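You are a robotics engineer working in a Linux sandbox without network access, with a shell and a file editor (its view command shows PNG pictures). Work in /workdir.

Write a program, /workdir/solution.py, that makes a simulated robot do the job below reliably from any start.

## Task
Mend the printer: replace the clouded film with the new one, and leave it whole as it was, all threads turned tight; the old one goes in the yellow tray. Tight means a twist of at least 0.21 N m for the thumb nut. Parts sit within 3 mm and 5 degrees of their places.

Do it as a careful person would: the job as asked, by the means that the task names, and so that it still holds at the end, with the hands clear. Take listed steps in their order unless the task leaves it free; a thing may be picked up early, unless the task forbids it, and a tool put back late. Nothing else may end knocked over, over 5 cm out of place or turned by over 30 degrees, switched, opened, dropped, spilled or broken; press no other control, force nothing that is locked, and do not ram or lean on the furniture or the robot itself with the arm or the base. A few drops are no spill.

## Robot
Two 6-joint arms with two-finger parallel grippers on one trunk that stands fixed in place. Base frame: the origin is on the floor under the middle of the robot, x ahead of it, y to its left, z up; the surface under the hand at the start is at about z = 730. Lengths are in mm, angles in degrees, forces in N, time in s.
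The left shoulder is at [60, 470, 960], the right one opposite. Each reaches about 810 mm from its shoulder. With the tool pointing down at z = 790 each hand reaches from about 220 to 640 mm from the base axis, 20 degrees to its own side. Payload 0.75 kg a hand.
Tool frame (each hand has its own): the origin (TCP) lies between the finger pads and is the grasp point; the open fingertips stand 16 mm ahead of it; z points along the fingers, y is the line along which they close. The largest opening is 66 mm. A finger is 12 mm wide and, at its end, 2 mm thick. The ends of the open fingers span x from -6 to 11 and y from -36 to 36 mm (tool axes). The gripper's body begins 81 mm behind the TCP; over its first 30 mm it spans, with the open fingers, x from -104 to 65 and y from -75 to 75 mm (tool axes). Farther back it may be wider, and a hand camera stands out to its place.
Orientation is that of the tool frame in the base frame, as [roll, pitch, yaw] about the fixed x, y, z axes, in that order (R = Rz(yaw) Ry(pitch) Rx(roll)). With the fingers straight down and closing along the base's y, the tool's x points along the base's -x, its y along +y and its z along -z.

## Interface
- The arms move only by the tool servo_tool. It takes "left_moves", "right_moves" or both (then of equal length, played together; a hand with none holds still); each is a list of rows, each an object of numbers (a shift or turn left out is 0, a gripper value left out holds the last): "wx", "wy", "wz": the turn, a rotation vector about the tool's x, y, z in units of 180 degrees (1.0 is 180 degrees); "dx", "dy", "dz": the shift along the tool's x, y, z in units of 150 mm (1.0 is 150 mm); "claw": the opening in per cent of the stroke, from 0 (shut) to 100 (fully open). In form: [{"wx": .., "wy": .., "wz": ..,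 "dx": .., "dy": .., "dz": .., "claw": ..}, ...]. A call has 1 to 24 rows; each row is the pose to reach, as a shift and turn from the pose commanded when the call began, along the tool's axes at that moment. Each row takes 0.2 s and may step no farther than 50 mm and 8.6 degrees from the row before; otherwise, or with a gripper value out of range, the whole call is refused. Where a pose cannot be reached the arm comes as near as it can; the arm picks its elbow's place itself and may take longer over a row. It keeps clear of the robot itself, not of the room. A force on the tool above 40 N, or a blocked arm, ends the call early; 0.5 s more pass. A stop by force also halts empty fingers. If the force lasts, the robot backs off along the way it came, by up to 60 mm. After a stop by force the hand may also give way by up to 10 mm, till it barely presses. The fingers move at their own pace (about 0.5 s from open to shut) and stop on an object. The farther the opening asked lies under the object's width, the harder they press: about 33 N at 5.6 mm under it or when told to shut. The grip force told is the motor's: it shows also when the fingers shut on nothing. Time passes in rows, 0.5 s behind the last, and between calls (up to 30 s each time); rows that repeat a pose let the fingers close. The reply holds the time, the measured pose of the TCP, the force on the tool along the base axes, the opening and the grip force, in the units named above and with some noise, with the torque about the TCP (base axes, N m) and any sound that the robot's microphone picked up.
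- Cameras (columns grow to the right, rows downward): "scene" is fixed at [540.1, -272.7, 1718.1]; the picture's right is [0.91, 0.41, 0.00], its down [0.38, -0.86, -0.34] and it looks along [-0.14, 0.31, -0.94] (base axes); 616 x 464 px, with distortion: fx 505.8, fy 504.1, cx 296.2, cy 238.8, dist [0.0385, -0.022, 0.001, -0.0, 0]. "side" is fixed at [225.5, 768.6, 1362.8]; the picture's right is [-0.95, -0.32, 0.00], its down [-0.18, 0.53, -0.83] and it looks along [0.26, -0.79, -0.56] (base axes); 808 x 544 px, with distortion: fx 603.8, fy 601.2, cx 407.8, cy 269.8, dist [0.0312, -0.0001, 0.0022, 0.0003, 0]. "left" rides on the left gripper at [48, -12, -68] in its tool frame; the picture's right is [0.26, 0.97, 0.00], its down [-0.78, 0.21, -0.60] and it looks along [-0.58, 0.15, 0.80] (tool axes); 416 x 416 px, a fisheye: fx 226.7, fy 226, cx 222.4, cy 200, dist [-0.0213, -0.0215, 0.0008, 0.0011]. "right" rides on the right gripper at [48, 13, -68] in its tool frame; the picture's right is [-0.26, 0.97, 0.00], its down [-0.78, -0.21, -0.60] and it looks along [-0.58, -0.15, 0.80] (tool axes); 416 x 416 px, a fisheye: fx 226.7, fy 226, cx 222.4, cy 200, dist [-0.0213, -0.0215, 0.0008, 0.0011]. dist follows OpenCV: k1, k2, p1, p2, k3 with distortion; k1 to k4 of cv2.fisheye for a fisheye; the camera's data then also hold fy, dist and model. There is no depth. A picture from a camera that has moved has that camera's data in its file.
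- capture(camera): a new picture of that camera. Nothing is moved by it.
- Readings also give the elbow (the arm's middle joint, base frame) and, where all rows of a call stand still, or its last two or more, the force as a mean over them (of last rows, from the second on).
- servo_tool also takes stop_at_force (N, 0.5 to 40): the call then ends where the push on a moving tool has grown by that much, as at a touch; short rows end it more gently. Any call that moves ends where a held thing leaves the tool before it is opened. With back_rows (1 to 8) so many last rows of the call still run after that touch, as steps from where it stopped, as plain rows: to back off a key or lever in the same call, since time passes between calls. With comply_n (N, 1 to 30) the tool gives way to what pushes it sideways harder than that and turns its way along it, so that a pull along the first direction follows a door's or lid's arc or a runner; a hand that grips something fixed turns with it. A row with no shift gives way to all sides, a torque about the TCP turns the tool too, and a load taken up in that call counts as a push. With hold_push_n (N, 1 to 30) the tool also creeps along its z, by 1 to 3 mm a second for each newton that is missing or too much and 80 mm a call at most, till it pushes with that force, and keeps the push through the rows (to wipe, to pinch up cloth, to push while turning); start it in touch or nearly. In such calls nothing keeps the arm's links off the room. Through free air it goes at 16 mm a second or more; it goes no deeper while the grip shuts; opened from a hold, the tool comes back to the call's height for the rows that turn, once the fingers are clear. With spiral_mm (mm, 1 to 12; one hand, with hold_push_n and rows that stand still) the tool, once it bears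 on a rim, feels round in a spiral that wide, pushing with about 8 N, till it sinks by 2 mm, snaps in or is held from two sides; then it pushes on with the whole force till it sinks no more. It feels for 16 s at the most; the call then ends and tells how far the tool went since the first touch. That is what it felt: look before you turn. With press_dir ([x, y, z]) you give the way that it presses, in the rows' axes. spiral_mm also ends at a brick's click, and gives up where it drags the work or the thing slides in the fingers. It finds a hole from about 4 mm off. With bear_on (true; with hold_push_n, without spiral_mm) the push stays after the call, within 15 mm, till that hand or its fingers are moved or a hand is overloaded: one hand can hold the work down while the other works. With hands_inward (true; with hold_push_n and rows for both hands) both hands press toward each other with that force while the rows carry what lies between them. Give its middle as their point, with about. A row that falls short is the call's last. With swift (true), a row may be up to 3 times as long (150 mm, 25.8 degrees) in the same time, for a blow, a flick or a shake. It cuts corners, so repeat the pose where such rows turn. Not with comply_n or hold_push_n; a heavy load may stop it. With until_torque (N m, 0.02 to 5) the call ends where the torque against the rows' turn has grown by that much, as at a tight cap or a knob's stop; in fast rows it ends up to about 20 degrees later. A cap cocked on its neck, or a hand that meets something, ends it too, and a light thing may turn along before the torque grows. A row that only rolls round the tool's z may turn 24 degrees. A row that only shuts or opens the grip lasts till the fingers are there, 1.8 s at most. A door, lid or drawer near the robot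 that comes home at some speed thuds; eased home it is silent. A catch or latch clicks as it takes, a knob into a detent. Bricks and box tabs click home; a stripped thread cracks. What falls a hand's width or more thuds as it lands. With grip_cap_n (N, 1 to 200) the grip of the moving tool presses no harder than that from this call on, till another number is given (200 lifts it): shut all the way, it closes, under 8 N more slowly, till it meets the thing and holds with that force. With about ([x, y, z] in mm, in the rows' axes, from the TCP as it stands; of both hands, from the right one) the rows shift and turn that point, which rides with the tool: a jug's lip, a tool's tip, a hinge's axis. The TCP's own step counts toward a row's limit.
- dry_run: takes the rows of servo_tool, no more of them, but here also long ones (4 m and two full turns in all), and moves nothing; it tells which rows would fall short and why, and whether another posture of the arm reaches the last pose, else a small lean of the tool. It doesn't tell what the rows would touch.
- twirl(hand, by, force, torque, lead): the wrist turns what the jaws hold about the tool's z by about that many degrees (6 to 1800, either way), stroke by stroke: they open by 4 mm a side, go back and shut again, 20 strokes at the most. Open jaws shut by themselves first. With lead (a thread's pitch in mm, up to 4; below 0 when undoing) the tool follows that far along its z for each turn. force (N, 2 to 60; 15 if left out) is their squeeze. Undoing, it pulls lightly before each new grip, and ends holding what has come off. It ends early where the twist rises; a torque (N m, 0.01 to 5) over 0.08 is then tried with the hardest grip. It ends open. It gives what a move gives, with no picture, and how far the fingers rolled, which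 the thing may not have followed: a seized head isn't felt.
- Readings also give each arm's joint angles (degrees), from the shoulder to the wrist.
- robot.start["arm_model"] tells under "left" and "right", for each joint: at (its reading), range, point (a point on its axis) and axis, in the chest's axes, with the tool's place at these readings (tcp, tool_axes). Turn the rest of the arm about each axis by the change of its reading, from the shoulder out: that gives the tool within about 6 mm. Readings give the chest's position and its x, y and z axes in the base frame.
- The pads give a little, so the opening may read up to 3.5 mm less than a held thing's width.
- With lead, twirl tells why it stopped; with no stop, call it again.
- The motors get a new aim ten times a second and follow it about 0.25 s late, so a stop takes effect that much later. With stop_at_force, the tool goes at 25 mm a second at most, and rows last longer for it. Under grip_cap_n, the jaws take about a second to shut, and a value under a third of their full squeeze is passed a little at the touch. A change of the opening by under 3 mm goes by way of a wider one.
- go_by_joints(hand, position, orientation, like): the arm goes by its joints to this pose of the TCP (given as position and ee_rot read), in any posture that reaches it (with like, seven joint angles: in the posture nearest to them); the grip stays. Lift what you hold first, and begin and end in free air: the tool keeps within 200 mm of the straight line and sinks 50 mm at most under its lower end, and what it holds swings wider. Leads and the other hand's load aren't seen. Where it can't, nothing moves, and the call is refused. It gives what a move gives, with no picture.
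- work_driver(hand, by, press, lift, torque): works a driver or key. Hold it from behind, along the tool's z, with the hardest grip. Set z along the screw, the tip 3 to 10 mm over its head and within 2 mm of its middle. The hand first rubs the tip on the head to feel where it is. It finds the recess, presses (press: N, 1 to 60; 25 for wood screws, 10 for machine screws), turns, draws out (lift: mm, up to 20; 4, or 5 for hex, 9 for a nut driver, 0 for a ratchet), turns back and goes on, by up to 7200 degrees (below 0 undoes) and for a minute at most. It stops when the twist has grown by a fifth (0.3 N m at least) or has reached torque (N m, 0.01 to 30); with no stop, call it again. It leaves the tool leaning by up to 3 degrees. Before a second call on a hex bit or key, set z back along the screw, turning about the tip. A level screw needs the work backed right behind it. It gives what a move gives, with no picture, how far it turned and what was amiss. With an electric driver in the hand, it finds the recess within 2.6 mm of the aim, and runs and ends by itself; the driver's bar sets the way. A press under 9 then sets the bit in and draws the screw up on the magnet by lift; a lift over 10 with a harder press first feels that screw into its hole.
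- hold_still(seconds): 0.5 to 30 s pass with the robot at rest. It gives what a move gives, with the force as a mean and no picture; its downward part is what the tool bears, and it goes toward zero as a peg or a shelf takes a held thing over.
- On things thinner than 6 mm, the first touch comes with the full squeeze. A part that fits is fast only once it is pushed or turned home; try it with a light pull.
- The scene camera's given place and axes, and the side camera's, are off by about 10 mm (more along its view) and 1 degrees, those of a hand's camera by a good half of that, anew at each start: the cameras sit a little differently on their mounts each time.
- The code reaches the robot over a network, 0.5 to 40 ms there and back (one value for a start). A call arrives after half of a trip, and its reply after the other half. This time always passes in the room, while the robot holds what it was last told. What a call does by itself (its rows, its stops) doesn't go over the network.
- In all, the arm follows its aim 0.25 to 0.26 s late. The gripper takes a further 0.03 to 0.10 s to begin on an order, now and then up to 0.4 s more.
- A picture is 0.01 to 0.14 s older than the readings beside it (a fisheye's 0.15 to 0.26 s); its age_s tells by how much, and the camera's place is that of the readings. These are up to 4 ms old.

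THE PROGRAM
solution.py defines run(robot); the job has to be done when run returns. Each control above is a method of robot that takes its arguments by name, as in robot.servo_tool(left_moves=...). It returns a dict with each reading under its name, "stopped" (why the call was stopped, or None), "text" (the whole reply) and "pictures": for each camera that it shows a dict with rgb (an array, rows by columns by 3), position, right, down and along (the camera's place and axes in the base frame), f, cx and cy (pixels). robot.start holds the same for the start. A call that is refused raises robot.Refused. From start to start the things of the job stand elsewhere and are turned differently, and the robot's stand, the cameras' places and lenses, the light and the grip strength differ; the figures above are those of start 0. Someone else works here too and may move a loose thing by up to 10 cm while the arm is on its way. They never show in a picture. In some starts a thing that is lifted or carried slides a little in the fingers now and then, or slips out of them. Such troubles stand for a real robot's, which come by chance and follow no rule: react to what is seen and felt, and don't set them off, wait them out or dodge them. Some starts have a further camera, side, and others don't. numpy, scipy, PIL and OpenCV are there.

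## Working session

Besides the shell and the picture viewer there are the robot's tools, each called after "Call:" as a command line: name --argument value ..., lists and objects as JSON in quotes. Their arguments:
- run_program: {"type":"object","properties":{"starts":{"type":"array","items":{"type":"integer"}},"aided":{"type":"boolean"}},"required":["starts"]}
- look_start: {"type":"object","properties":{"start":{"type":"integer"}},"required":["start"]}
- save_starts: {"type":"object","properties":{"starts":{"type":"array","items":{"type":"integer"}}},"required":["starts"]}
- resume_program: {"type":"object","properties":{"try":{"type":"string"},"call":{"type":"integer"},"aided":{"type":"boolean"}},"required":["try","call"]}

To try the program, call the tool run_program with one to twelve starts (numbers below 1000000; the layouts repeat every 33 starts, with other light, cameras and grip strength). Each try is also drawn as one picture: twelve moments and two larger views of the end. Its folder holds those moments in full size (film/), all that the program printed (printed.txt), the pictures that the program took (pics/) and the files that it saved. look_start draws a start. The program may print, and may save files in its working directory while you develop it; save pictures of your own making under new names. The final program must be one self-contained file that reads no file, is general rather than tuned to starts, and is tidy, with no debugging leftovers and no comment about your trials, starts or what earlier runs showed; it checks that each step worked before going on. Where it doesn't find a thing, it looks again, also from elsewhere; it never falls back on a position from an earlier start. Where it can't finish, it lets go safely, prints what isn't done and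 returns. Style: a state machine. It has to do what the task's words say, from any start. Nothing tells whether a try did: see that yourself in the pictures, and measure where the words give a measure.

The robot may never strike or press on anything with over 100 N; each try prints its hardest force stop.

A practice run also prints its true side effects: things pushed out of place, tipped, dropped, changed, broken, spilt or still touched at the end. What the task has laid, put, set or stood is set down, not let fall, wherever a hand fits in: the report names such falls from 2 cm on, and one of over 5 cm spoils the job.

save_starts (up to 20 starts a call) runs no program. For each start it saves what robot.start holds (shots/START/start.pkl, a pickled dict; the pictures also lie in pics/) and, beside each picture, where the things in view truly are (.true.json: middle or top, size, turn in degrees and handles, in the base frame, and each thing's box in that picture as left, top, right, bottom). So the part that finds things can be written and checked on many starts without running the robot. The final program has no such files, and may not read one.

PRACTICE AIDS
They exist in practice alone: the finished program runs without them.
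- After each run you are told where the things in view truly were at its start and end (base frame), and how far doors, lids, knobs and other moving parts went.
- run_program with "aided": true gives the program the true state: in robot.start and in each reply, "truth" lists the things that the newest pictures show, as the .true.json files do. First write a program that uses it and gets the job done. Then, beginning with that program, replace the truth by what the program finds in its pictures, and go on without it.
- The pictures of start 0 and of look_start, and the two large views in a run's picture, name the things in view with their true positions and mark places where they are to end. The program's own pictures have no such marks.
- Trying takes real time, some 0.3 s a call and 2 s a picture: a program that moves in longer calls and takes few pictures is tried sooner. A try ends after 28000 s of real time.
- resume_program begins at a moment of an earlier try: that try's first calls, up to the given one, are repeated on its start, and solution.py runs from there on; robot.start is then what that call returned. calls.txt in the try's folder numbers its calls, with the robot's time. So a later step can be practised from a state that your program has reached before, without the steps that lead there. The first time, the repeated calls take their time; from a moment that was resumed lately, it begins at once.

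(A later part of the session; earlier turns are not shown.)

Call:
run_program --starts '[100,101,105,109,123,117,130,115,99,107,112,126]' --aided true

```text
start 100: the program ran to its end; ended at 664 s after 474 calls; force stops 0; side effects: none; picture: runs/021_start100/film.png
truly, at the start (base frame, mm): new film middle [459.0, -332.0, 740.0], turned -133.0 degrees; vat frame middle [433.0, -125.0, 809.0], turned -90.0 degrees; thumb nut middle [433.0, -39.0, 832.0], turned -90.0 degrees; thumb nut middle [433.0, -211.0, 832.0], turned -90.0 degrees; clouded film middle [423.0, -125.0, 800.0], turned -90.0 degrees; yellow tray top [405.0, 125.0, 734.0], turned -90.0 degrees; yellow tray middle [405.0, 125.0, 742.0], turned -90.0 degrees; small printer middle [455.0, -125.0, 837.0], turned -90.0 degrees; vat film leaflet middle [696.0, 167.0, 863.0], turned -96.0 degrees
truly, at the end (base frame, mm): new film middle [421.0, -126.0, 800.0], turned -91.0 degrees; vat frame middle [431.0, -126.0, 809.0], turned -91.0 degrees; thumb nut middle [432.0, -40.0, 832.0], turned 48.0 degrees; thumb nut middle [430.0, -212.0, 832.0], turned 12.0 degrees; clouded film middle [404.0, 128.0, 744.0], turned 0.0 degrees; yellow tray top [405.0, 125.0, 734.0], turned -90.0 degrees; brown parts box right side middle [383.0, 516.0, 731.0], turned to 0.0 degrees (shut 90.0, open 0.0); printed van middle [335.0, 415.0, 739.0], turned 10.0 degrees; brown parts box right back ear middle [467.0, 516.0, 731.0], turned to 0.0 degrees (shut 90.0, open 0.0); magnet tin middle [455.0, 410.0, 738.0], turned -98.0 degrees; brown parts box right front ear middle [296.0, 516.0, 731.0], turned to -0.0 degrees (shut 90.0, open 0.0); brown parts box middle [383.0, 620.0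, 731.0], turned -90.0 degrees; brown parts box back wall middle [467.0, 620.0, 731.0], turned to -0.0 degrees (shut 90.0, open 0.0); brown parts box front wall middle [299.0, 620.0, 731.0], turned to -0.0 degrees (shut 90.0, open 0.0); brown parts box right lid wing middle [549.0, 527.0, 731.0], turned to 0.0 degrees (shut 90.0, open 0.0); brown parts box wall top middle [273.0, 620.0, 731.0], turned to -0.0 degrees (shut 90.0, open 0.0)
truly, parts that move: brown parts box right side turns from 90 (shut) to 0 (open) degrees: 0 at the start, 0 to 0 on the way, 0 at the end; brown parts box right back ear turns from 90 (shut) to 0 (open) degrees: 0 at the start, 0 to 0 on the way, 0 at the end; brown parts box right front ear turns from 90 (shut) to 0 (open) degrees: -0 at the start, -0 to -0 on the way, -0 at the end; brown parts box back wall turns from 90 (shut) to 0 (open) degrees: -0 at the start, -0 to -0 on the way, -0 at the end; brown parts box front wall turns from 90 (shut) to 0 (open) degrees: -0 at the start, -0 to -0 on the way, -0 at the end; brown parts box right lid wing turns from 90 (shut) to 0 (open) degrees: 0 at the start, 0 to 0 on the way, 0 at the end; brown parts box wall top turns from 90 (shut) to 0 (open) degrees: -0 at the start, -0 to -0 on the way, -0 at the end
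tighten: stopped in row 2 (right hand): the held thing left the tool; the commanded pose is now the measured one
The new film is in, both thumb nuts are tight, and the clouded film lies in the tray.

start 101: the program ran to its end; ended at 597 s after 437 calls; force stops 0; side effects: none; picture: runs/021_start101/film.png
truly, at the start (base frame, mm): new film middle [402.0, -365.0, 740.0], turned 69.0 degrees; vat frame middle [383.0, -75.0, 809.0], turned -90.0 degrees; thumb nut middle [383.0, 11.0, 832.0], turned -90.0 degrees; thumb nut middle [383.0, -161.0, 832.0], turned -90.0 degrees; clouded film middle [373.0, -75.0, 800.0], turned -90.0 degrees; yellow tray top [355.0, 175.0, 734.0], turned -90.0 degrees; small printer middle [405.0, -75.0, 837.0], turned -90.0 degrees; yellow tray middle [355.0, 175.0, 742.0], turned -90.0 degrees; vat film leaflet middle [636.0, 84.0, 863.0], turned -93.0 degrees; sealed resin bottle middle [740.0, -300.0, 822.0], turned -98.0 degrees
truly, at the end (base frame, mm): new film middle [374.0, -77.0, 800.0], turned -90.0 degrees; vat frame middle [383.0, -76.0, 809.0], turned -90.0 degrees; thumb nut middle [259.0, 29.0, 740.0], turned -2.0 degrees; thumb nut middle [384.0, -162.0, 832.0], turned -7.0 degrees; clouded film middle [357.0, 172.0, 744.0], turned 180.0 degrees; yellow tray top [355.0, 175.0, 734.0], turned -90.0 degrees; small printer middle [406.0, -76.0, 837.0], turned -90.0 degrees; yellow tray middle [355.0, 175.0, 742.0], turned -90.0 degrees; vat film leaflet middle [636.0, 84.0, 863.0], turned -93.0 degrees; magnet tin middle [405.0, 460.0, 738.0], turned -98.0 degrees; brown parts box right back ear middle [417.0, 566.0, 731.0], turned to 0.0 degrees (shut 90.0, open 0.0); brown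 parts box right side middle [333.0, 566.0, 731.0], turned to 0.0 degrees (shut 90.0, open 0.0); printed van middle [285.0, 465.0, 739.0], turned 10.0 degrees; brown parts box right lid wing middle [499.0, 577.0, 731.0], turned to 0.0 degrees (shut 90.0, open 0.0); brown parts box right front ear middle [247.0, 566.0, 731.0], turned to -0.0 degrees (shut 90.0, open 0.0); brown parts box back wall middle [418.0, 670.0, 731.0], turned to -0.0 degrees (shut 90.0, open 0.0)
truly, parts that move: brown parts box right back ear turns from 90 (shut) to 0 (open) degrees: 0 at the start, 0 to 0 on the way, 0 at the end; brown parts box right side turns from 90 (shut) to 0 (open) degrees: 0 at the start, 0 to 0 on the way, 0 at the end; brown parts box right lid wing turns from 90 (shut) to 0 (open) degrees: 0 at the start, 0 to 0 on the way, 0 at the end; brown parts box right front ear turns from 90 (shut) to 0 (open) degrees: -0 at the start, -0 to -0 on the way, -0 at the end; brown parts box back wall turns from 90 (shut) to 0 (open) degrees: -0 at the start, -0 to -0 on the way, -0 at the end; brown parts box lid turns from 90 (shut) to 0 (open) degrees: -0 at the start, -0 to -0 on the way, -0 at the end; brown parts box front wall turns from 90 (shut) to 0 (open) degrees: -0 at the start, -0 to -0 on the way, -0 at the end
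tighten: stopped in row 2 (right hand): the held thing left the tool; the commanded pose is now the measured one
tighten: stopped in row 2 (right hand): the held thing left the tool; the commanded pose is now the measured one
tighten: stopped in row 1 (right hand): the held thing left the tool; the commanded pose is now the measured one

start 105: the program ran to its end; ended at 689 s after 499 calls; force stops 0; side effects: none; picture: runs/021_start105/film.png
truly, at the start (base frame, mm): new film middle [306.0, -325.0, 740.0], turned -51.0 degrees; vat frame middle [383.0, -125.0, 809.0], turned -90.0 degrees; thumb nut middle [383.0, -39.0, 832.0], turned -90.0 degrees; thumb nut middle [383.0, -211.0, 832.0], turned -90.0 degrees; clouded film middle [373.0, -125.0, 800.0], turned -90.0 degrees; yellow tray top [355.0, 125.0, 734.0], turned -90.0 degrees; yellow tray middle [355.0, 125.0, 742.0], turned -90.0 degrees; small printer middle [405.0, -125.0, 837.0], turned -90.0 degrees; vat film leaflet middle [631.0, 164.0, 863.0], turned -88.0 degrees; magnet tin middle [405.0, 410.0, 738.0], turned -98.0 degrees; printed van middle [285.0, 415.0, 739.0], turned 10.0 degrees
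truly, at the end (base frame, mm): new film middle [372.0, -126.0, 800.0], turned -91.0 degrees; vat frame middle [382.0, -126.0, 809.0], turned -91.0 degrees; thumb nut middle [383.0, -41.0, 832.0], turned -8.0 degrees; thumb nut middle [381.0, -213.0, 832.0], turned -32.0 degrees; clouded film middle [349.0, 121.0, 744.0], turned 180.0 degrees; yellow tray top [355.0, 125.0, 734.0], turned -90.0 degrees; brown parts box right back ear middle [417.0, 516.0, 731.0], turned to 0.0 degrees (shut 90.0, open 0.0); brown parts box right side middle [333.0, 516.0, 731.0], turned to 0.0 degrees (shut 90.0, open 0.0); magnet tin middle [405.0, 410.0, 738.0], turned -98.0 degrees; brown parts box right lid wing middle [499.0, 527.0, 731.0], turned to 0.0 degrees (shut 90.0, open 0.0); printed van middle [285.0, 415.0, 739.0], turned 10.0 degrees; brown parts box back wall middle [417.0, 620.0, 731.0], turned to -0.0 degrees (shut 90.0, open 0.0); brown parts box middle [333.0, 620.0, 731.0], turned -90.0 degrees; brown parts box right front ear middle [246.0, 516.0, 731.0], turned to -0.0 degrees (shut 90.0, open 0.0); brown parts box lid middle [496.0, 620.0, 731.0], turned to -0.0 degrees (shut 90.0, open 0.0); towing bollard middle [495.0, -655.0, 743.0], turned -98.0 degrees
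truly, parts that move: brown parts box right back ear turns from 90 (shut) to 0 (open) degrees: 0 at the start, 0 to 0 on the way, 0 at the end; brown parts box right side turns from 90 (shut) to 0 (open) degrees: 0 at the start, 0 to 0 on the way, 0 at the end; brown parts box right lid wing turns from 90 (shut) to 0 (open) degrees: 0 at the start, 0 to 0 on the way, 0 at the end; brown parts box back wall turns from 90 (shut) to 0 (open) degrees: -0 at the start, -0 to -0 on the way, -0 at the end; brown parts box right front ear turns from 90 (shut) to 0 (open) degrees: -0 at the start, -0 to -0 on the way, -0 at the end; brown parts box lid turns from 90 (shut) to 0 (open) degrees: -0 at the start, -0 to -0 on the way, -0 at the end; brown parts box front wall turns from 90 (shut) to 0 (open) degrees: -0 at the start, -0 to -0 on the way, -0 at the end
tighten: stopped in row 2 (right hand): the held thing left the tool; the commanded pose is now the measured one
The new film is in, both thumb nuts are tight, and the clouded film lies in the tray.

start 109: the program ran to its end; ended at 745 s after 510 calls; force stops 0; side effects: none; picture: runs/021_start109/film.png
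truly, at the start (base frame, mm): new film middle [412.0, -337.0, 740.0], turned 29.0 degrees; vat frame middle [483.0, -75.0, 809.0], turned -90.0 degrees; thumb nut middle [483.0, 11.0, 832.0], turned -90.0 degrees; thumb nut middle [483.0, -161.0, 832.0], turned -90.0 degrees; clouded film middle [473.0, -75.0, 800.0], turned -90.0 degrees; yellow tray top [455.0, 175.0, 734.0], turned -90.0 degrees; small printer middle [505.0, -75.0, 837.0], turned -90.0 degrees; yellow tray middle [455.0, 175.0, 742.0], turned -90.0 degrees
truly, at the end (base frame, mm): new film middle [472.0, -74.0, 800.0], turned -90.0 degrees; vat frame middle [483.0, -73.0, 809.0], turned -89.0 degrees; thumb nut middle [504.0, 81.0, 743.0], turned 127.0 degrees; thumb nut middle [483.0, -160.0, 832.0], turned 56.0 degrees; clouded film middle [462.0, 175.0, 744.0], turned -1.0 degrees; yellow tray top [455.0, 175.0, 734.0], turned -90.0 degrees; yellow tray middle [455.0, 175.0, 742.0], turned -90.0 degrees; small printer middle [504.0, -74.0, 837.0], turned -89.0 degrees; vat film leaflet middle [776.0, 142.0, 863.0], turned -90.0 degrees; magnet tin middle [505.0, 460.0, 738.0], turned -98.0 degrees; deckhouse middle [510.0, -648.0, 747.0], turned -95.0 degrees; ballast block middle [430.0, -675.0, 739.0], turned -82.0 degrees; printed van middle [385.0, 465.0, 739.0], turned 10.0 degrees; towing bollard middle [595.0, -605.0, 743.0], turned -98.0 degrees; towing winch middle [600.0, -685.0, 744.0], turned -80.0 degrees
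truly, parts that move: brown parts box right side turns from 90 (shut) to 0 (open) degrees: 0 at the start, 0 to 0 on the way, 0 at the end; brown parts box right front ear turns from 90 (shut) to 0 (open) degrees: -0 at the start, -0 to -0 on the way, -0 at the end; brown parts box right back ear turns from 90 (shut) to 0 (open) degrees: 0 at the start, 0 to 0 on the way, 0 at the end; brown parts box front wall turns from 90 (shut) to 0 (open) degrees: -0 at the start, -0 to -0 on the way, -0 at the end; brown parts box wall top turns from 90 (shut) to 0 (open) degrees: -0 at the start, -0 to -0 on the way, -0 at the end; brown parts box inner wall turns from 90 (shut) to 0 (open) degrees: 0 at the start, 0 to 0 on the way, 0 at the end; brown parts box back wall turns from 90 (shut) to 0 (open) degrees: -0 at the start, -0 to -0 on the way, -0 at the end
screw_on: the left thumb nut does not show on its stud
pick: the left thumb nut is not where it was
pick: the left thumb nut is not where it was

start 123: the program ran to its end; ended at 925 s after 661 calls; force stops 0; side effects: none; picture: runs/021_start123/film.png
truly, at the start (base frame, mm): new film middle [555.0, -188.0, 740.0], turned -65.0 degrees; vat frame middle [483.0, 75.0, 809.0], turned -90.0 degrees; thumb nut middle [483.0, 161.0, 832.0], turned -90.0 degrees; thumb nut middle [483.0, -11.0, 832.0], turned -90.0 degrees; clouded film middle [473.0, 75.0, 800.0], turned -90.0 degrees; yellow tray top [455.0, 325.0, 734.0], turned -90.0 degrees; yellow tray middle [455.0, 325.0, 742.0], turned -90.0 degrees; ballast block middle [430.0, -525.0, 739.0], turned -82.0 degrees; small printer middle [505.0, 75.0, 837.0], turned -90.0 degrees; deckhouse middle [510.0, -498.0, 747.0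], turned -95.0 degrees; vat film leaflet middle [772.0, 246.0, 863.0], turned -98.0 degrees; magnet tin middle [505.0, 610.0, 738.0], turned -98.0 degrees; printed van middle [385.0, 615.0, 739.0], turned 10.0 degrees; towing winch middle [600.0, -535.0, 744.0], turned -80.0 degrees; towing bollard middle [595.0, -455.0, 743.0], turned -98.0 degrees
truly, at the end (base frame, mm): new film middle [473.0, 74.0, 800.0], turned -90.0 degrees; vat frame middle [482.0, 74.0, 809.0], turned -90.0 degrees; thumb nut middle [483.0, 159.0, 832.0], turned -102.0 degrees; thumb nut middle [483.0, -13.0, 832.0], turned -100.0 degrees; clouded film middle [458.0, 327.0, 744.0], turned 0.0 degrees; yellow tray top [455.0, 325.0, 734.0], turned -90.0 degrees; ballast block middle [430.0, -525.0, 739.0], turned -82.0 degrees; deckhouse middle [510.0, -498.0, 747.0], turned -95.0 degrees; printed van middle [385.0, 615.0, 739.0], turned 10.0 degrees; magnet tin middle [505.0, 610.0, 738.0], turned -98.0 degrees; yellow tray middle [455.0, 325.0, 742.0], turned -90.0 degrees; towing winch middle [600.0, -535.0, 744.0], turned -80.0 degrees; towing bollard middle [595.0, -455.0, 743.0], turned -98.0 degrees; brown parts box right side middle [433.0, 716.0, 731.0], turned to 0.0 degrees (shut 90.0, open 0.0); brown parts box right back ear middle [517.0, 716.0, 731.0], turned to 0.0 degrees (shut 90.0, open 0.0)
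truly, parts that move: brown parts box right side turns from 90 (shut) to 0 (open) degrees: 0 at the start, 0 to 0 on the way, 0 at the end; brown parts box right front ear turns from 90 (shut) to 0 (open) degrees: -0 at the start, -0 to -0 on the way, -0 at the end; brown parts box right back ear turns from 90 (shut) to 0 (open) degrees: 0 at the start, 0 to 0 on the way, 0 at the end
tighten: stopped in row 1 (right hand): the held thing left the tool; the commanded pose is now the measured one
The new film is in, both thumb nuts are tight, and the clouded film lies in the tray.

start 117: the program ran to its end; ended at 624 s after 417 calls; force stops 0; side effects: none; picture: runs/021_start117/film.png
truly, at the start (base frame, mm): new film middle [406.0, -123.0, 740.0], turned 142.0 degrees; vat frame middle [383.0, 75.0, 809.0], turned -90.0 degrees; thumb nut middle [383.0, 161.0, 832.0], turned -90.0 degrees; thumb nut middle [383.0, -11.0, 832.0], turned -90.0 degrees; clouded film middle [373.0, 75.0, 800.0], turned -90.0 degrees; yellow tray top [355.0, 325.0, 734.0], turned -90.0 degrees; small printer middle [405.0, 75.0, 837.0], turned -90.0 degrees; yellow tray middle [355.0, 325.0, 742.0], turned -90.0 degrees; vat film leaflet middle [701.0, 342.0, 863.0], turned -84.0 degrees
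truly, at the end (base frame, mm): new film middle [373.0, 75.0, 800.0], turned -89.0 degrees; vat frame middle [383.0, 76.0, 809.0], turned -90.0 degrees; thumb nut middle [383.0, 161.0, 832.0], turned 129.0 degrees; thumb nut middle [383.0, -11.0, 832.0], turned 23.0 degrees; clouded film middle [360.0, 327.0, 744.0], turned 0.0 degrees; yellow tray top [355.0, 325.0, 734.0], turned -90.0 degrees; magnet tin middle [405.0, 610.0, 738.0], turned -98.0 degrees; towing winch middle [500.0, -535.0, 744.0], turned -80.0 degrees; towing bollard middle [495.0, -455.0, 743.0], turned -98.0 degrees; printed van middle [285.0, 615.0, 739.0], turned 10.0 degrees; yellow tray middle [355.0, 325.0, 742.0], turned -90.0 degrees; brown parts box right back ear middle [417.0, 716.0, 731.0], turned to 0.0 degrees (shut 90.0, open 0.0); brown parts box right side middle [333.0, 716.0, 731.0], turned to 0.0 degrees (shut 90.0, open 0.0); vat film leaflet middle [701.0, 342.0, 863.0], turned -84.0 degrees; brown parts box right lid wing middle [499.0, 727.0, 731.0], turned to 0.0 degrees (shut 90.0, open 0.0); brown parts box right front ear middle [246.0, 716.0, 731.0], turned to -0.0 degrees (shut 90.0, open 0.0)
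truly, parts that move: brown parts box right back ear turns from 90 (shut) to 0 (open) degrees: 0 at the start, 0 to 0 on the way, 0 at the end; brown parts box right side turns from 90 (shut) to 0 (open) degrees: 0 at the start, 0 to 0 on the way, 0 at the end; brown parts box right lid wing turns from 90 (shut) to 0 (open) degrees: 0 at the start, 0 to 0 on the way, 0 at the end; brown parts box right front ear turns from 90 (shut) to 0 (open) degrees: -0 at the start, -0 to -0 on the way, -0 at the end
The new film is in, both thumb nuts are tight, and the clouded film lies in the tray.

start 130: the program ran to its end; ended at 650 s after 465 calls; force stops 0; side effects: none; picture: runs/021_start130/film.png
truly, at the start (base frame, mm): new film middle [400.0, -179.0, 740.0], turned 10.0 degrees; vat frame middle [383.0, 25.0, 809.0], turned -90.0 degrees; thumb nut middle [383.0, 111.0, 832.0], turned -90.0 degrees; thumb nut middle [383.0, -61.0, 832.0], turned -90.0 degrees; clouded film middle [373.0, 25.0, 800.0], turned -90.0 degrees; yellow tray top [355.0, 275.0, 734.0], turned -90.0 degrees; small printer middle [405.0, 25.0, 837.0], turned -90.0 degrees; yellow tray middle [355.0, 275.0, 742.0], turned -90.0 degrees; vat film leaflet middle [672.0, 218.0, 863.0], turned -80.0 degrees
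truly, at the end (base frame, mm): new film middle [373.0, 24.0, 800.0], turned -90.0 degrees; vat frame middle [383.0, 26.0, 809.0], turned -90.0 degrees; thumb nut middle [383.0, 111.0, 832.0], turned -139.0 degrees; thumb nut middle [382.0, -61.0, 832.0], turned -12.0 degrees; clouded film middle [360.0, 277.0, 744.0], turned 0.0 degrees; yellow tray top [355.0, 275.0, 734.0], turned -90.0 degrees; deckhouse middle [410.0, -548.0, 747.0], turned -95.0 degrees; magnet tin middle [405.0, 560.0, 738.0], turned -98.0 degrees; towing bollard middle [495.0, -505.0, 743.0], turned -98.0 degrees; ballast block middle [330.0, -575.0, 739.0], turned -82.0 degrees; towing winch middle [500.0, -585.0, 744.0], turned -80.0 degrees; printed van middle [285.0, 565.0, 739.0], turned 10.0 degrees; brown parts box right back ear middle [417.0, 666.0, 731.0], turned to 0.0 degrees (shut 90.0, open 0.0); brown parts box right lid wing middle [499.0, 677.0, 731.0], turned to 0.0 degrees (shut 90.0, open 0.0); yellow tray middle [355.0, 275.0, 742.0], turned -90.0 degrees
truly, parts that move: brown parts box right back ear turns from 90 (shut) to 0 (open) degrees: 0 at the start, 0 to 0 on the way, 0 at the end; brown parts box right side turns from 90 (shut) to 0 (open) degrees: 0 at the start, 0 to 0 on the way, 0 at the end; brown parts box right lid wing turns from 90 (shut) to 0 (open) degrees: 0 at the start, 0 to 0 on the way, 0 at the end; brown parts box right front ear turns from 90 (shut) to 0 (open) degrees: -0 at the start, -0 to -0 on the way, -0 at the end; brown parts box back wall turns from 90 (shut) to 0 (open) degrees: -0 at the start, -0 to -0 on the way, -0 at the end
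tighten: stopped in row 2 (right hand): the held thing left the tool; the commanded pose is now the measured one
The new film is in, both thumb nuts are tight, and the clouded film lies in the tray.

start 115: the program ran to its end; ended at 651 s after 435 calls; force stops 0; side effects: none; picture: runs/021_start115/film.png
truly, at the start (base frame, mm): new film middle [388.0, -398.0, 740.0], turned 74.0 degrees; vat frame middle [433.0, -75.0, 809.0], turned -90.0 degrees; thumb nut middle [433.0, 11.0, 832.0], turned -90.0 degrees; thumb nut middle [433.0, -161.0, 832.0], turned -90.0 degrees; clouded film middle [423.0, -75.0, 800.0], turned -90.0 degrees; yellow tray top [405.0, 175.0, 734.0], turned -90.0 degrees; small printer middle [455.0, -75.0, 837.0], turned -90.0 degrees; yellow tray middle [405.0, 175.0, 742.0], turned -90.0 degrees; vat film leaflet middle [693.0, 227.0, 863.0], turned -96.0 degrees; sealed resin bottle middle [790.0, -300.0, 822.0], turned -98.0 degrees
truly, at the end (base frame, mm): new film middle [421.0, -75.0, 800.0], turned -89.0 degrees; vat frame middle [431.0, -74.0, 809.0], turned -89.0 degrees; thumb nut middle [300.0, 14.0, 740.0], turned -29.0 degrees; thumb nut middle [432.0, -160.0, 832.0], turned 10.0 degrees; clouded film middle [409.0, 174.0, 744.0], turned 180.0 degrees; yellow tray top [405.0, 175.0, 734.0], turned -90.0 degrees; small printer middle [453.0, -74.0, 837.0], turned -89.0 degrees; yellow tray middle [405.0, 175.0, 742.0], turned -90.0 degrees; printed van middle [335.0, 465.0, 739.0], turned 10.0 degrees; magnet tin middle [455.0, 460.0, 738.0], turned -98.0 degrees; brown parts box right side middle [383.0, 566.0, 731.0], turned to 0.0 degrees (shut 90.0, open 0.0); brown parts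 box right back ear middle [467.0, 566.0, 731.0], turned to 0.0 degrees (shut 90.0, open 0.0); brown parts box right front ear middle [296.0, 566.0, 731.0], turned to -0.0 degrees (shut 90.0, open 0.0); brown parts box middle [383.0, 670.0, 731.0], turned -90.0 degrees; brown parts box right lid wing middle [549.0, 577.0, 731.0], turned to 0.0 degrees (shut 90.0, open 0.0); brown parts box back wall middle [467.0, 670.0, 731.0], turned to -0.0 degrees (shut 90.0, open 0.0)
truly, parts that move: brown parts box right side turns from 90 (shut) to 0 (open) degrees: 0 at the start, 0 to 0 on the way, 0 at the end; brown parts box right back ear turns from 90 (shut) to 0 (open) degrees: 0 at the start, 0 to 0 on the way, 0 at the end; brown parts box right front ear turns from 90 (shut) to 0 (open) degrees: -0 at the start, -0 to -0 on the way, -0 at the end; brown parts box right lid wing turns from 90 (shut) to 0 (open) degrees: 0 at the start, 0 to 0 on the way, 0 at the end; brown parts box back wall turns from 90 (shut) to 0 (open) degrees: -0 at the start, -0 to -0 on the way, -0 at the end; brown parts box front wall turns from 90 (shut) to 0 (open) degrees: -0 at the start, -0 to -0 on the way, -0 at the end
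pick: the frame has moved
tighten: stopped in row 2 (right hand): the held thing left the tool; the commanded pose is now the measured one
tighten: stopped in row 2 (right hand): the held thing left the tool; the commanded pose is now the measured one

start 99: the program ran to its end; ended at 623 s after 428 calls; force stops 0; side effects: none; picture: runs/021_start99/film.png
truly, at the start (base frame, mm): new film middle [458.0, -214.0, 740.0], turned 2.0 degrees; vat frame middle [433.0, -25.0, 809.0], turned -90.0 degrees; thumb nut middle [433.0, 61.0, 832.0], turned -90.0 degrees; thumb nut middle [433.0, -111.0, 832.0], turned -90.0 degrees; clouded film middle [423.0, -25.0, 800.0], turned -90.0 degrees; yellow tray top [405.0, 225.0, 734.0], turned -90.0 degrees; yellow tray middle [405.0, 225.0, 742.0], turned -90.0 degrees; small printer middle [455.0, -25.0, 837.0], turned -90.0 degrees
truly, at the end (base frame, mm): new film middle [424.0, -25.0, 800.0], turned -90.0 degrees; vat frame middle [434.0, -24.0, 809.0], turned -90.0 degrees; thumb nut middle [433.0, 61.0, 832.0], turned 134.0 degrees; thumb nut middle [433.0, -111.0, 832.0], turned 5.0 degrees; clouded film middle [411.0, 225.0, 744.0], turned 0.0 degrees; yellow tray top [405.0, 225.0, 734.0], turned -90.0 degrees; printed van middle [335.0, 515.0, 739.0], turned 10.0 degrees; magnet tin middle [455.0, 510.0, 738.0], turned -98.0 degrees; deckhouse middle [460.0, -598.0, 747.0], turned -95.0 degrees; brown parts box right side middle [383.0, 616.0, 731.0], turned to 0.0 degrees (shut 90.0, open 0.0); ballast block middle [380.0, -625.0, 739.0], turned -82.0 degrees; brown parts box right back ear middle [467.0, 616.0, 731.0], turned to 0.0 degrees (shut 90.0, open 0.0);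 towing bollard middle [545.0, -555.0, 743.0], turned -98.0 degrees; brown parts box right front ear middle [296.0, 616.0, 731.0], turned to -0.0 degrees (shut 90.0, open 0.0); towing winch middle [550.0, -635.0, 744.0], turned -80.0 degrees; brown parts box right lid wing middle [549.0, 627.0, 731.0], turned to 0.0 degrees (shut 90.0, open 0.0)
truly, parts that move: brown parts box right side turns from 90 (shut) to 0 (open) degrees: 0 at the start, 0 to 0 on the way, 0 at the end; brown parts box right back ear turns from 90 (shut) to 0 (open) degrees: 0 at the start, 0 to 0 on the way, 0 at the end; brown parts box right front ear turns from 90 (shut) to 0 (open) degrees: -0 at the start, -0 to -0 on the way, -0 at the end; brown parts box right lid wing turns from 90 (shut) to 0 (open) degrees: 0 at the start, 0 to 0 on the way, 0 at the end; brown parts box back wall turns from 90 (shut) to 0 (open) degrees: -0 at the start, -0 to -0 on the way, -0 at the end; brown parts box front wall turns from 90 (shut) to 0 (open) degrees: -0 at the start, -0 to -0 on the way, -0 at the end
The new film is in, both thumb nuts are tight, and the clouded film lies in the tray.

start 107: the program ran to its end; ended at 867 s after 587 calls; force stops 0; side effects: none; picture: runs/021_start107/film.png
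truly, at the start (base frame, mm): new film middle [387.0, -224.0, 740.0], turned 73.0 degrees; vat frame middle [433.0, 25.0, 809.0], turned -90.0 degrees; thumb nut middle [433.0, 111.0, 832.0], turned -90.0 degrees; thumb nut middle [433.0, -61.0, 832.0], turned -90.0 degrees; clouded film middle [423.0, 25.0, 800.0], turned -90.0 degrees; yellow tray top [405.0, 275.0, 734.0], turned -90.0 degrees; small printer middle [455.0, 25.0, 837.0], turned -90.0 degrees; yellow tray middle [405.0, 275.0, 742.0], turned -90.0 degrees; vat film leaflet middle [708.0, 288.0, 863.0], turned -92.0 degrees
truly, at the end (base frame, mm): new film middle [423.0, 26.0, 800.0], turned -90.0 degrees; vat frame middle [434.0, 26.0, 809.0], turned -90.0 degrees; thumb nut middle [283.0, 116.0, 740.0], turned -91.0 degrees; thumb nut middle [435.0, -166.0, 740.0], turned -91.0 degrees; clouded film middle [407.0, 277.0, 744.0], turned -1.0 degrees; yellow tray top [405.0, 275.0, 734.0], turned -90.0 degrees; small printer middle [455.0, 25.0, 837.0], turned -90.0 degrees; yellow tray middle [405.0, 275.0, 742.0], turned -90.0 degrees; magnet tin middle [455.0, 560.0, 738.0], turned -98.0 degrees; printed van middle [335.0, 565.0, 739.0], turned 10.0 degrees; brown parts box right side middle [383.0, 666.0, 731.0], turned to 0.0 degrees (shut 90.0, open 0.0); brown parts box right back ear middle [467.0, 666.0, 731.0], turned to 0.0 degrees (shut 90.0, open 0.0); brown parts box right front ear middle [296.0, 666.0, 731.0], turned to -0.0 degrees (shut 90.0, open 0.0); vat film leaflet middle [708.0, 288.0, 863.0], turned -92.0 degrees; brown parts box right lid wing middle [549.0, 677.0, 731.0], turned to 0.0 degrees (shut 90.0, open 0.0); sealed resin bottle middle [790.0, -200.0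, 822.0], turned -98.0 degrees
truly, parts that move: brown parts box right side turns from 90 (shut) to 0 (open) degrees: 0 at the start, 0 to 0 on the way, 0 at the end; brown parts box right back ear turns from 90 (shut) to 0 (open) degrees: 0 at the start, 0 to 0 on the way, 0 at the end; brown parts box right front ear turns from 90 (shut) to 0 (open) degrees: -0 at the start, -0 to -0 on the way, -0 at the end; brown parts box right lid wing turns from 90 (shut) to 0 (open) degrees: 0 at the start, 0 to 0 on the way, 0 at the end
inspect: the new film does not show in its place
pick: the new film has moved
lower_on_studs: a pose lies beyond the right arm's reach

start 112: the program ran to its end; ended at 294 s after 184 calls; force stops 3, the hardest at 40 N; side effects: vat film old is still touched; picture: runs/021_start112/film.png
truly, at the start (base frame, mm): new film middle [533.0, -339.0, 740.0], turned 79.0 degrees; vat frame middle [433.0, -125.0, 809.0], turned -90.0 degrees; thumb nut middle [433.0, -39.0, 832.0], turned -90.0 degrees; thumb nut middle [433.0, -211.0, 832.0], turned -90.0 degrees; clouded film middle [423.0, -125.0, 800.0], turned -90.0 degrees; yellow tray top [405.0, 125.0, 734.0], turned -90.0 degrees; yellow tray middle [405.0, 125.0, 742.0], turned -90.0 degrees; small printer middle [455.0, -125.0, 837.0], turned -90.0 degrees; sealed resin bottle middle [790.0, -350.0, 822.0], turned -98.0 degrees; towing bollard middle [545.0, -655.0, 743.0], turned -98.0 degrees; deckhouse middle [460.0, -698.0, 747.0], turned -95.0 degrees; vat film leaflet middle [725.0, 132.0, 863.0], turned -98.0 degrees
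truly, at the end (base frame, mm): new film middle [533.0, -339.0, 740.0], turned 79.0 degrees; vat frame middle [362.0, -362.0, 743.0], turned -120.0 degrees; thumb nut middle [302.0, -15.0, 740.0], turned 28.0 degrees; thumb nut middle [309.0, -242.0, 740.0], turned 28.0 degrees; clouded film middle [409.0, -112.0, 969.0], turned -170.0 degrees; yellow tray top [405.0, 125.0, 734.0], turned -90.0 degrees; small printer middle [455.0, -125.0, 837.0], turned -90.0 degrees; yellow tray middle [405.0, 125.0, 742.0], turned -90.0 degrees; vat film leaflet middle [725.0, 132.0, 863.0], turned -98.0 degrees; deckhouse middle [460.0, -698.0, 747.0], turned -95.0 degrees; towing bollard middle [545.0, -655.0, 743.0], turned -98.0 degrees; towing winch middle [550.0, -735.0, 744.0], turned -80.0 degrees
truly, parts that move: brown parts box right side turns from 90 (shut) to 0 (open) degrees: 0 at the start, 0 to 0 on the way, 0 at the end; brown parts box right back ear turns from 90 (shut) to 0 (open) degrees: 0 at the start, 0 to 0 on the way, 0 at the end; brown parts box right front ear turns from 90 (shut) to 0 (open) degrees: -0 at the start, -0 to -0 on the way, -0 at the end; brown parts box back wall turns from 90 (shut) to 0 (open) degrees: -0 at the start, -0 to -0 on the way, -0 at the end; brown parts box right lid wing turns from 90 (shut) to 0 (open) degrees: 0 at the start, 0 to 0 on the way, 0 at the end; brown parts box front wall turns from 90 (shut) to 0 (open) degrees: -0 at the start, -0 to -0 on the way, -0 at the end; brown parts box lid turns from 90 (shut) to 0 (open) degrees: -0 at the start, -0 to -0 on the way, -0 at the end; brown parts box wall top turns from 90 (shut) to 0 (open) degrees: -0 at the start, -0 to -0 on the way, -0 at the end
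set_down: stopped in row 8 (left hand): the force on the tool passed its limit at 40 N (the readings are from after the stop); the commanded pose is now the measured one
set_down: stopped in row 8 (left hand): the force on the tool passed its limit at 40 N (the readings are from after the stop); the commanded pose is now the measured one
set_down: stopped in row 8 (left hand): the force on the tool passed its limit at 40 N (the readings are from after the stop); the commanded pose is now the measured one

start 126: the program ran to its end; ended at 836 s after 555 calls; force stops 0; side effects: none; picture: runs/021_start126/film.png
truly, at the start (base frame, mm): new film middle [505.0, -257.0, 740.0], turned -176.0 degrees; vat frame middle [483.0, -75.0, 809.0], turned -90.0 degrees; thumb nut middle [483.0, 11.0, 832.0], turned -90.0 degrees; thumb nut middle [483.0, -161.0, 832.0], turned -90.0 degrees; clouded film middle [473.0, -75.0, 800.0], turned -90.0 degrees; yellow tray top [455.0, 175.0, 734.0], turned -90.0 degrees; yellow tray middle [455.0, 175.0, 742.0], turned -90.0 degrees; small printer middle [505.0, -75.0, 837.0], turned -90.0 degrees; vat film leaflet middle [738.0, 217.0, 863.0], turned -97.0 degrees
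truly, at the end (base frame, mm): new film middle [472.0, -74.0, 800.0], turned -90.0 degrees; vat frame middle [483.0, -73.0, 809.0], turned -90.0 degrees; thumb nut middle [482.0, 12.0, 832.0], turned 110.0 degrees; thumb nut middle [483.0, -160.0, 832.0], turned 49.0 degrees; clouded film middle [461.0, 176.0, 744.0], turned 0.0 degrees; yellow tray top [455.0, 175.0, 734.0], turned -90.0 degrees; printed van middle [385.0, 465.0, 739.0], turned 10.0 degrees; brown parts box right side middle [433.0, 566.0, 731.0], turned to 0.0 degrees (shut 90.0, open 0.0); magnet tin middle [505.0, 460.0, 738.0], turned -98.0 degrees; brown parts box right front ear middle [346.0, 566.0, 731.0], turned to -0.0 degrees (shut 90.0, open 0.0); brown parts box right back ear middle [517.0, 566.0, 731.0], turned to 0.0 degrees (shut 90.0, open 0.0); deckhouse middle [510.0, -648.0, 747.0], turned -95.0 degrees; ballast block middle [430.0, -675.0, 739.0], turned -82.0 degrees; brown parts box middle [433.0, 670.0, 731.0], turned -90.0 degrees; brown parts box front wall middle [349.0, 670.0, 731.0], turned to -0.0 degrees (shut 90.0, open 0.0); brown parts box wall top middle [323.0, 670.0, 731.0], turned to -0.0 degrees (shut 90.0, open 0.0)
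truly, parts that move: brown parts box right side turns from 90 (shut) to 0 (open) degrees: 0 at the start, 0 to 0 on the way, 0 at the end; brown parts box right front ear turns from 90 (shut) to 0 (open) degrees: -0 at the start, -0 to -0 on the way, -0 at the end; brown parts box right back ear turns from 90 (shut) to 0 (open) degrees: 0 at the start, 0 to 0 on the way, 0 at the end; brown parts box front wall turns from 90 (shut) to 0 (open) degrees: -0 at the start, -0 to -0 on the way, -0 at the end; brown parts box wall top turns from 90 (shut) to 0 (open) degrees: -0 at the start, -0 to -0 on the way, -0 at the end; brown parts box inner wall turns from 90 (shut) to 0 (open) degrees: 0 at the start, 0 to 0 on the way, 0 at the end
pick: the left thumb nut is not where it was
The new film is in, both thumb nuts are tight, and the clouded film lies in the tray.
```

```bash
cd /workdir && ls && wc -l src/*.py && ls runs | tail -20
```

```text
build.sh
dev
old
pics
runs
shots
solution.py
src
start0
tmp
  139 src/10_geom.py
  119 src/20_shapes.py
  295 src/30_vision.py
  240 src/40_arm.py
   31 src/45_grips.py
  274 src/50_world.py
  177 src/60_plan.py
  437 src/70_job.py
   34 src/90_dbg.py
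 1746 total
018_start10
018_start31
018_start7
019_start7
020_start16
020_start24
020_start40
020_start5
021_start100
021_start101
021_start105
021_start107
021_start109
021_start112
021_start115
021_start117
021_start123
021_start126
021_start130
021_start99
```

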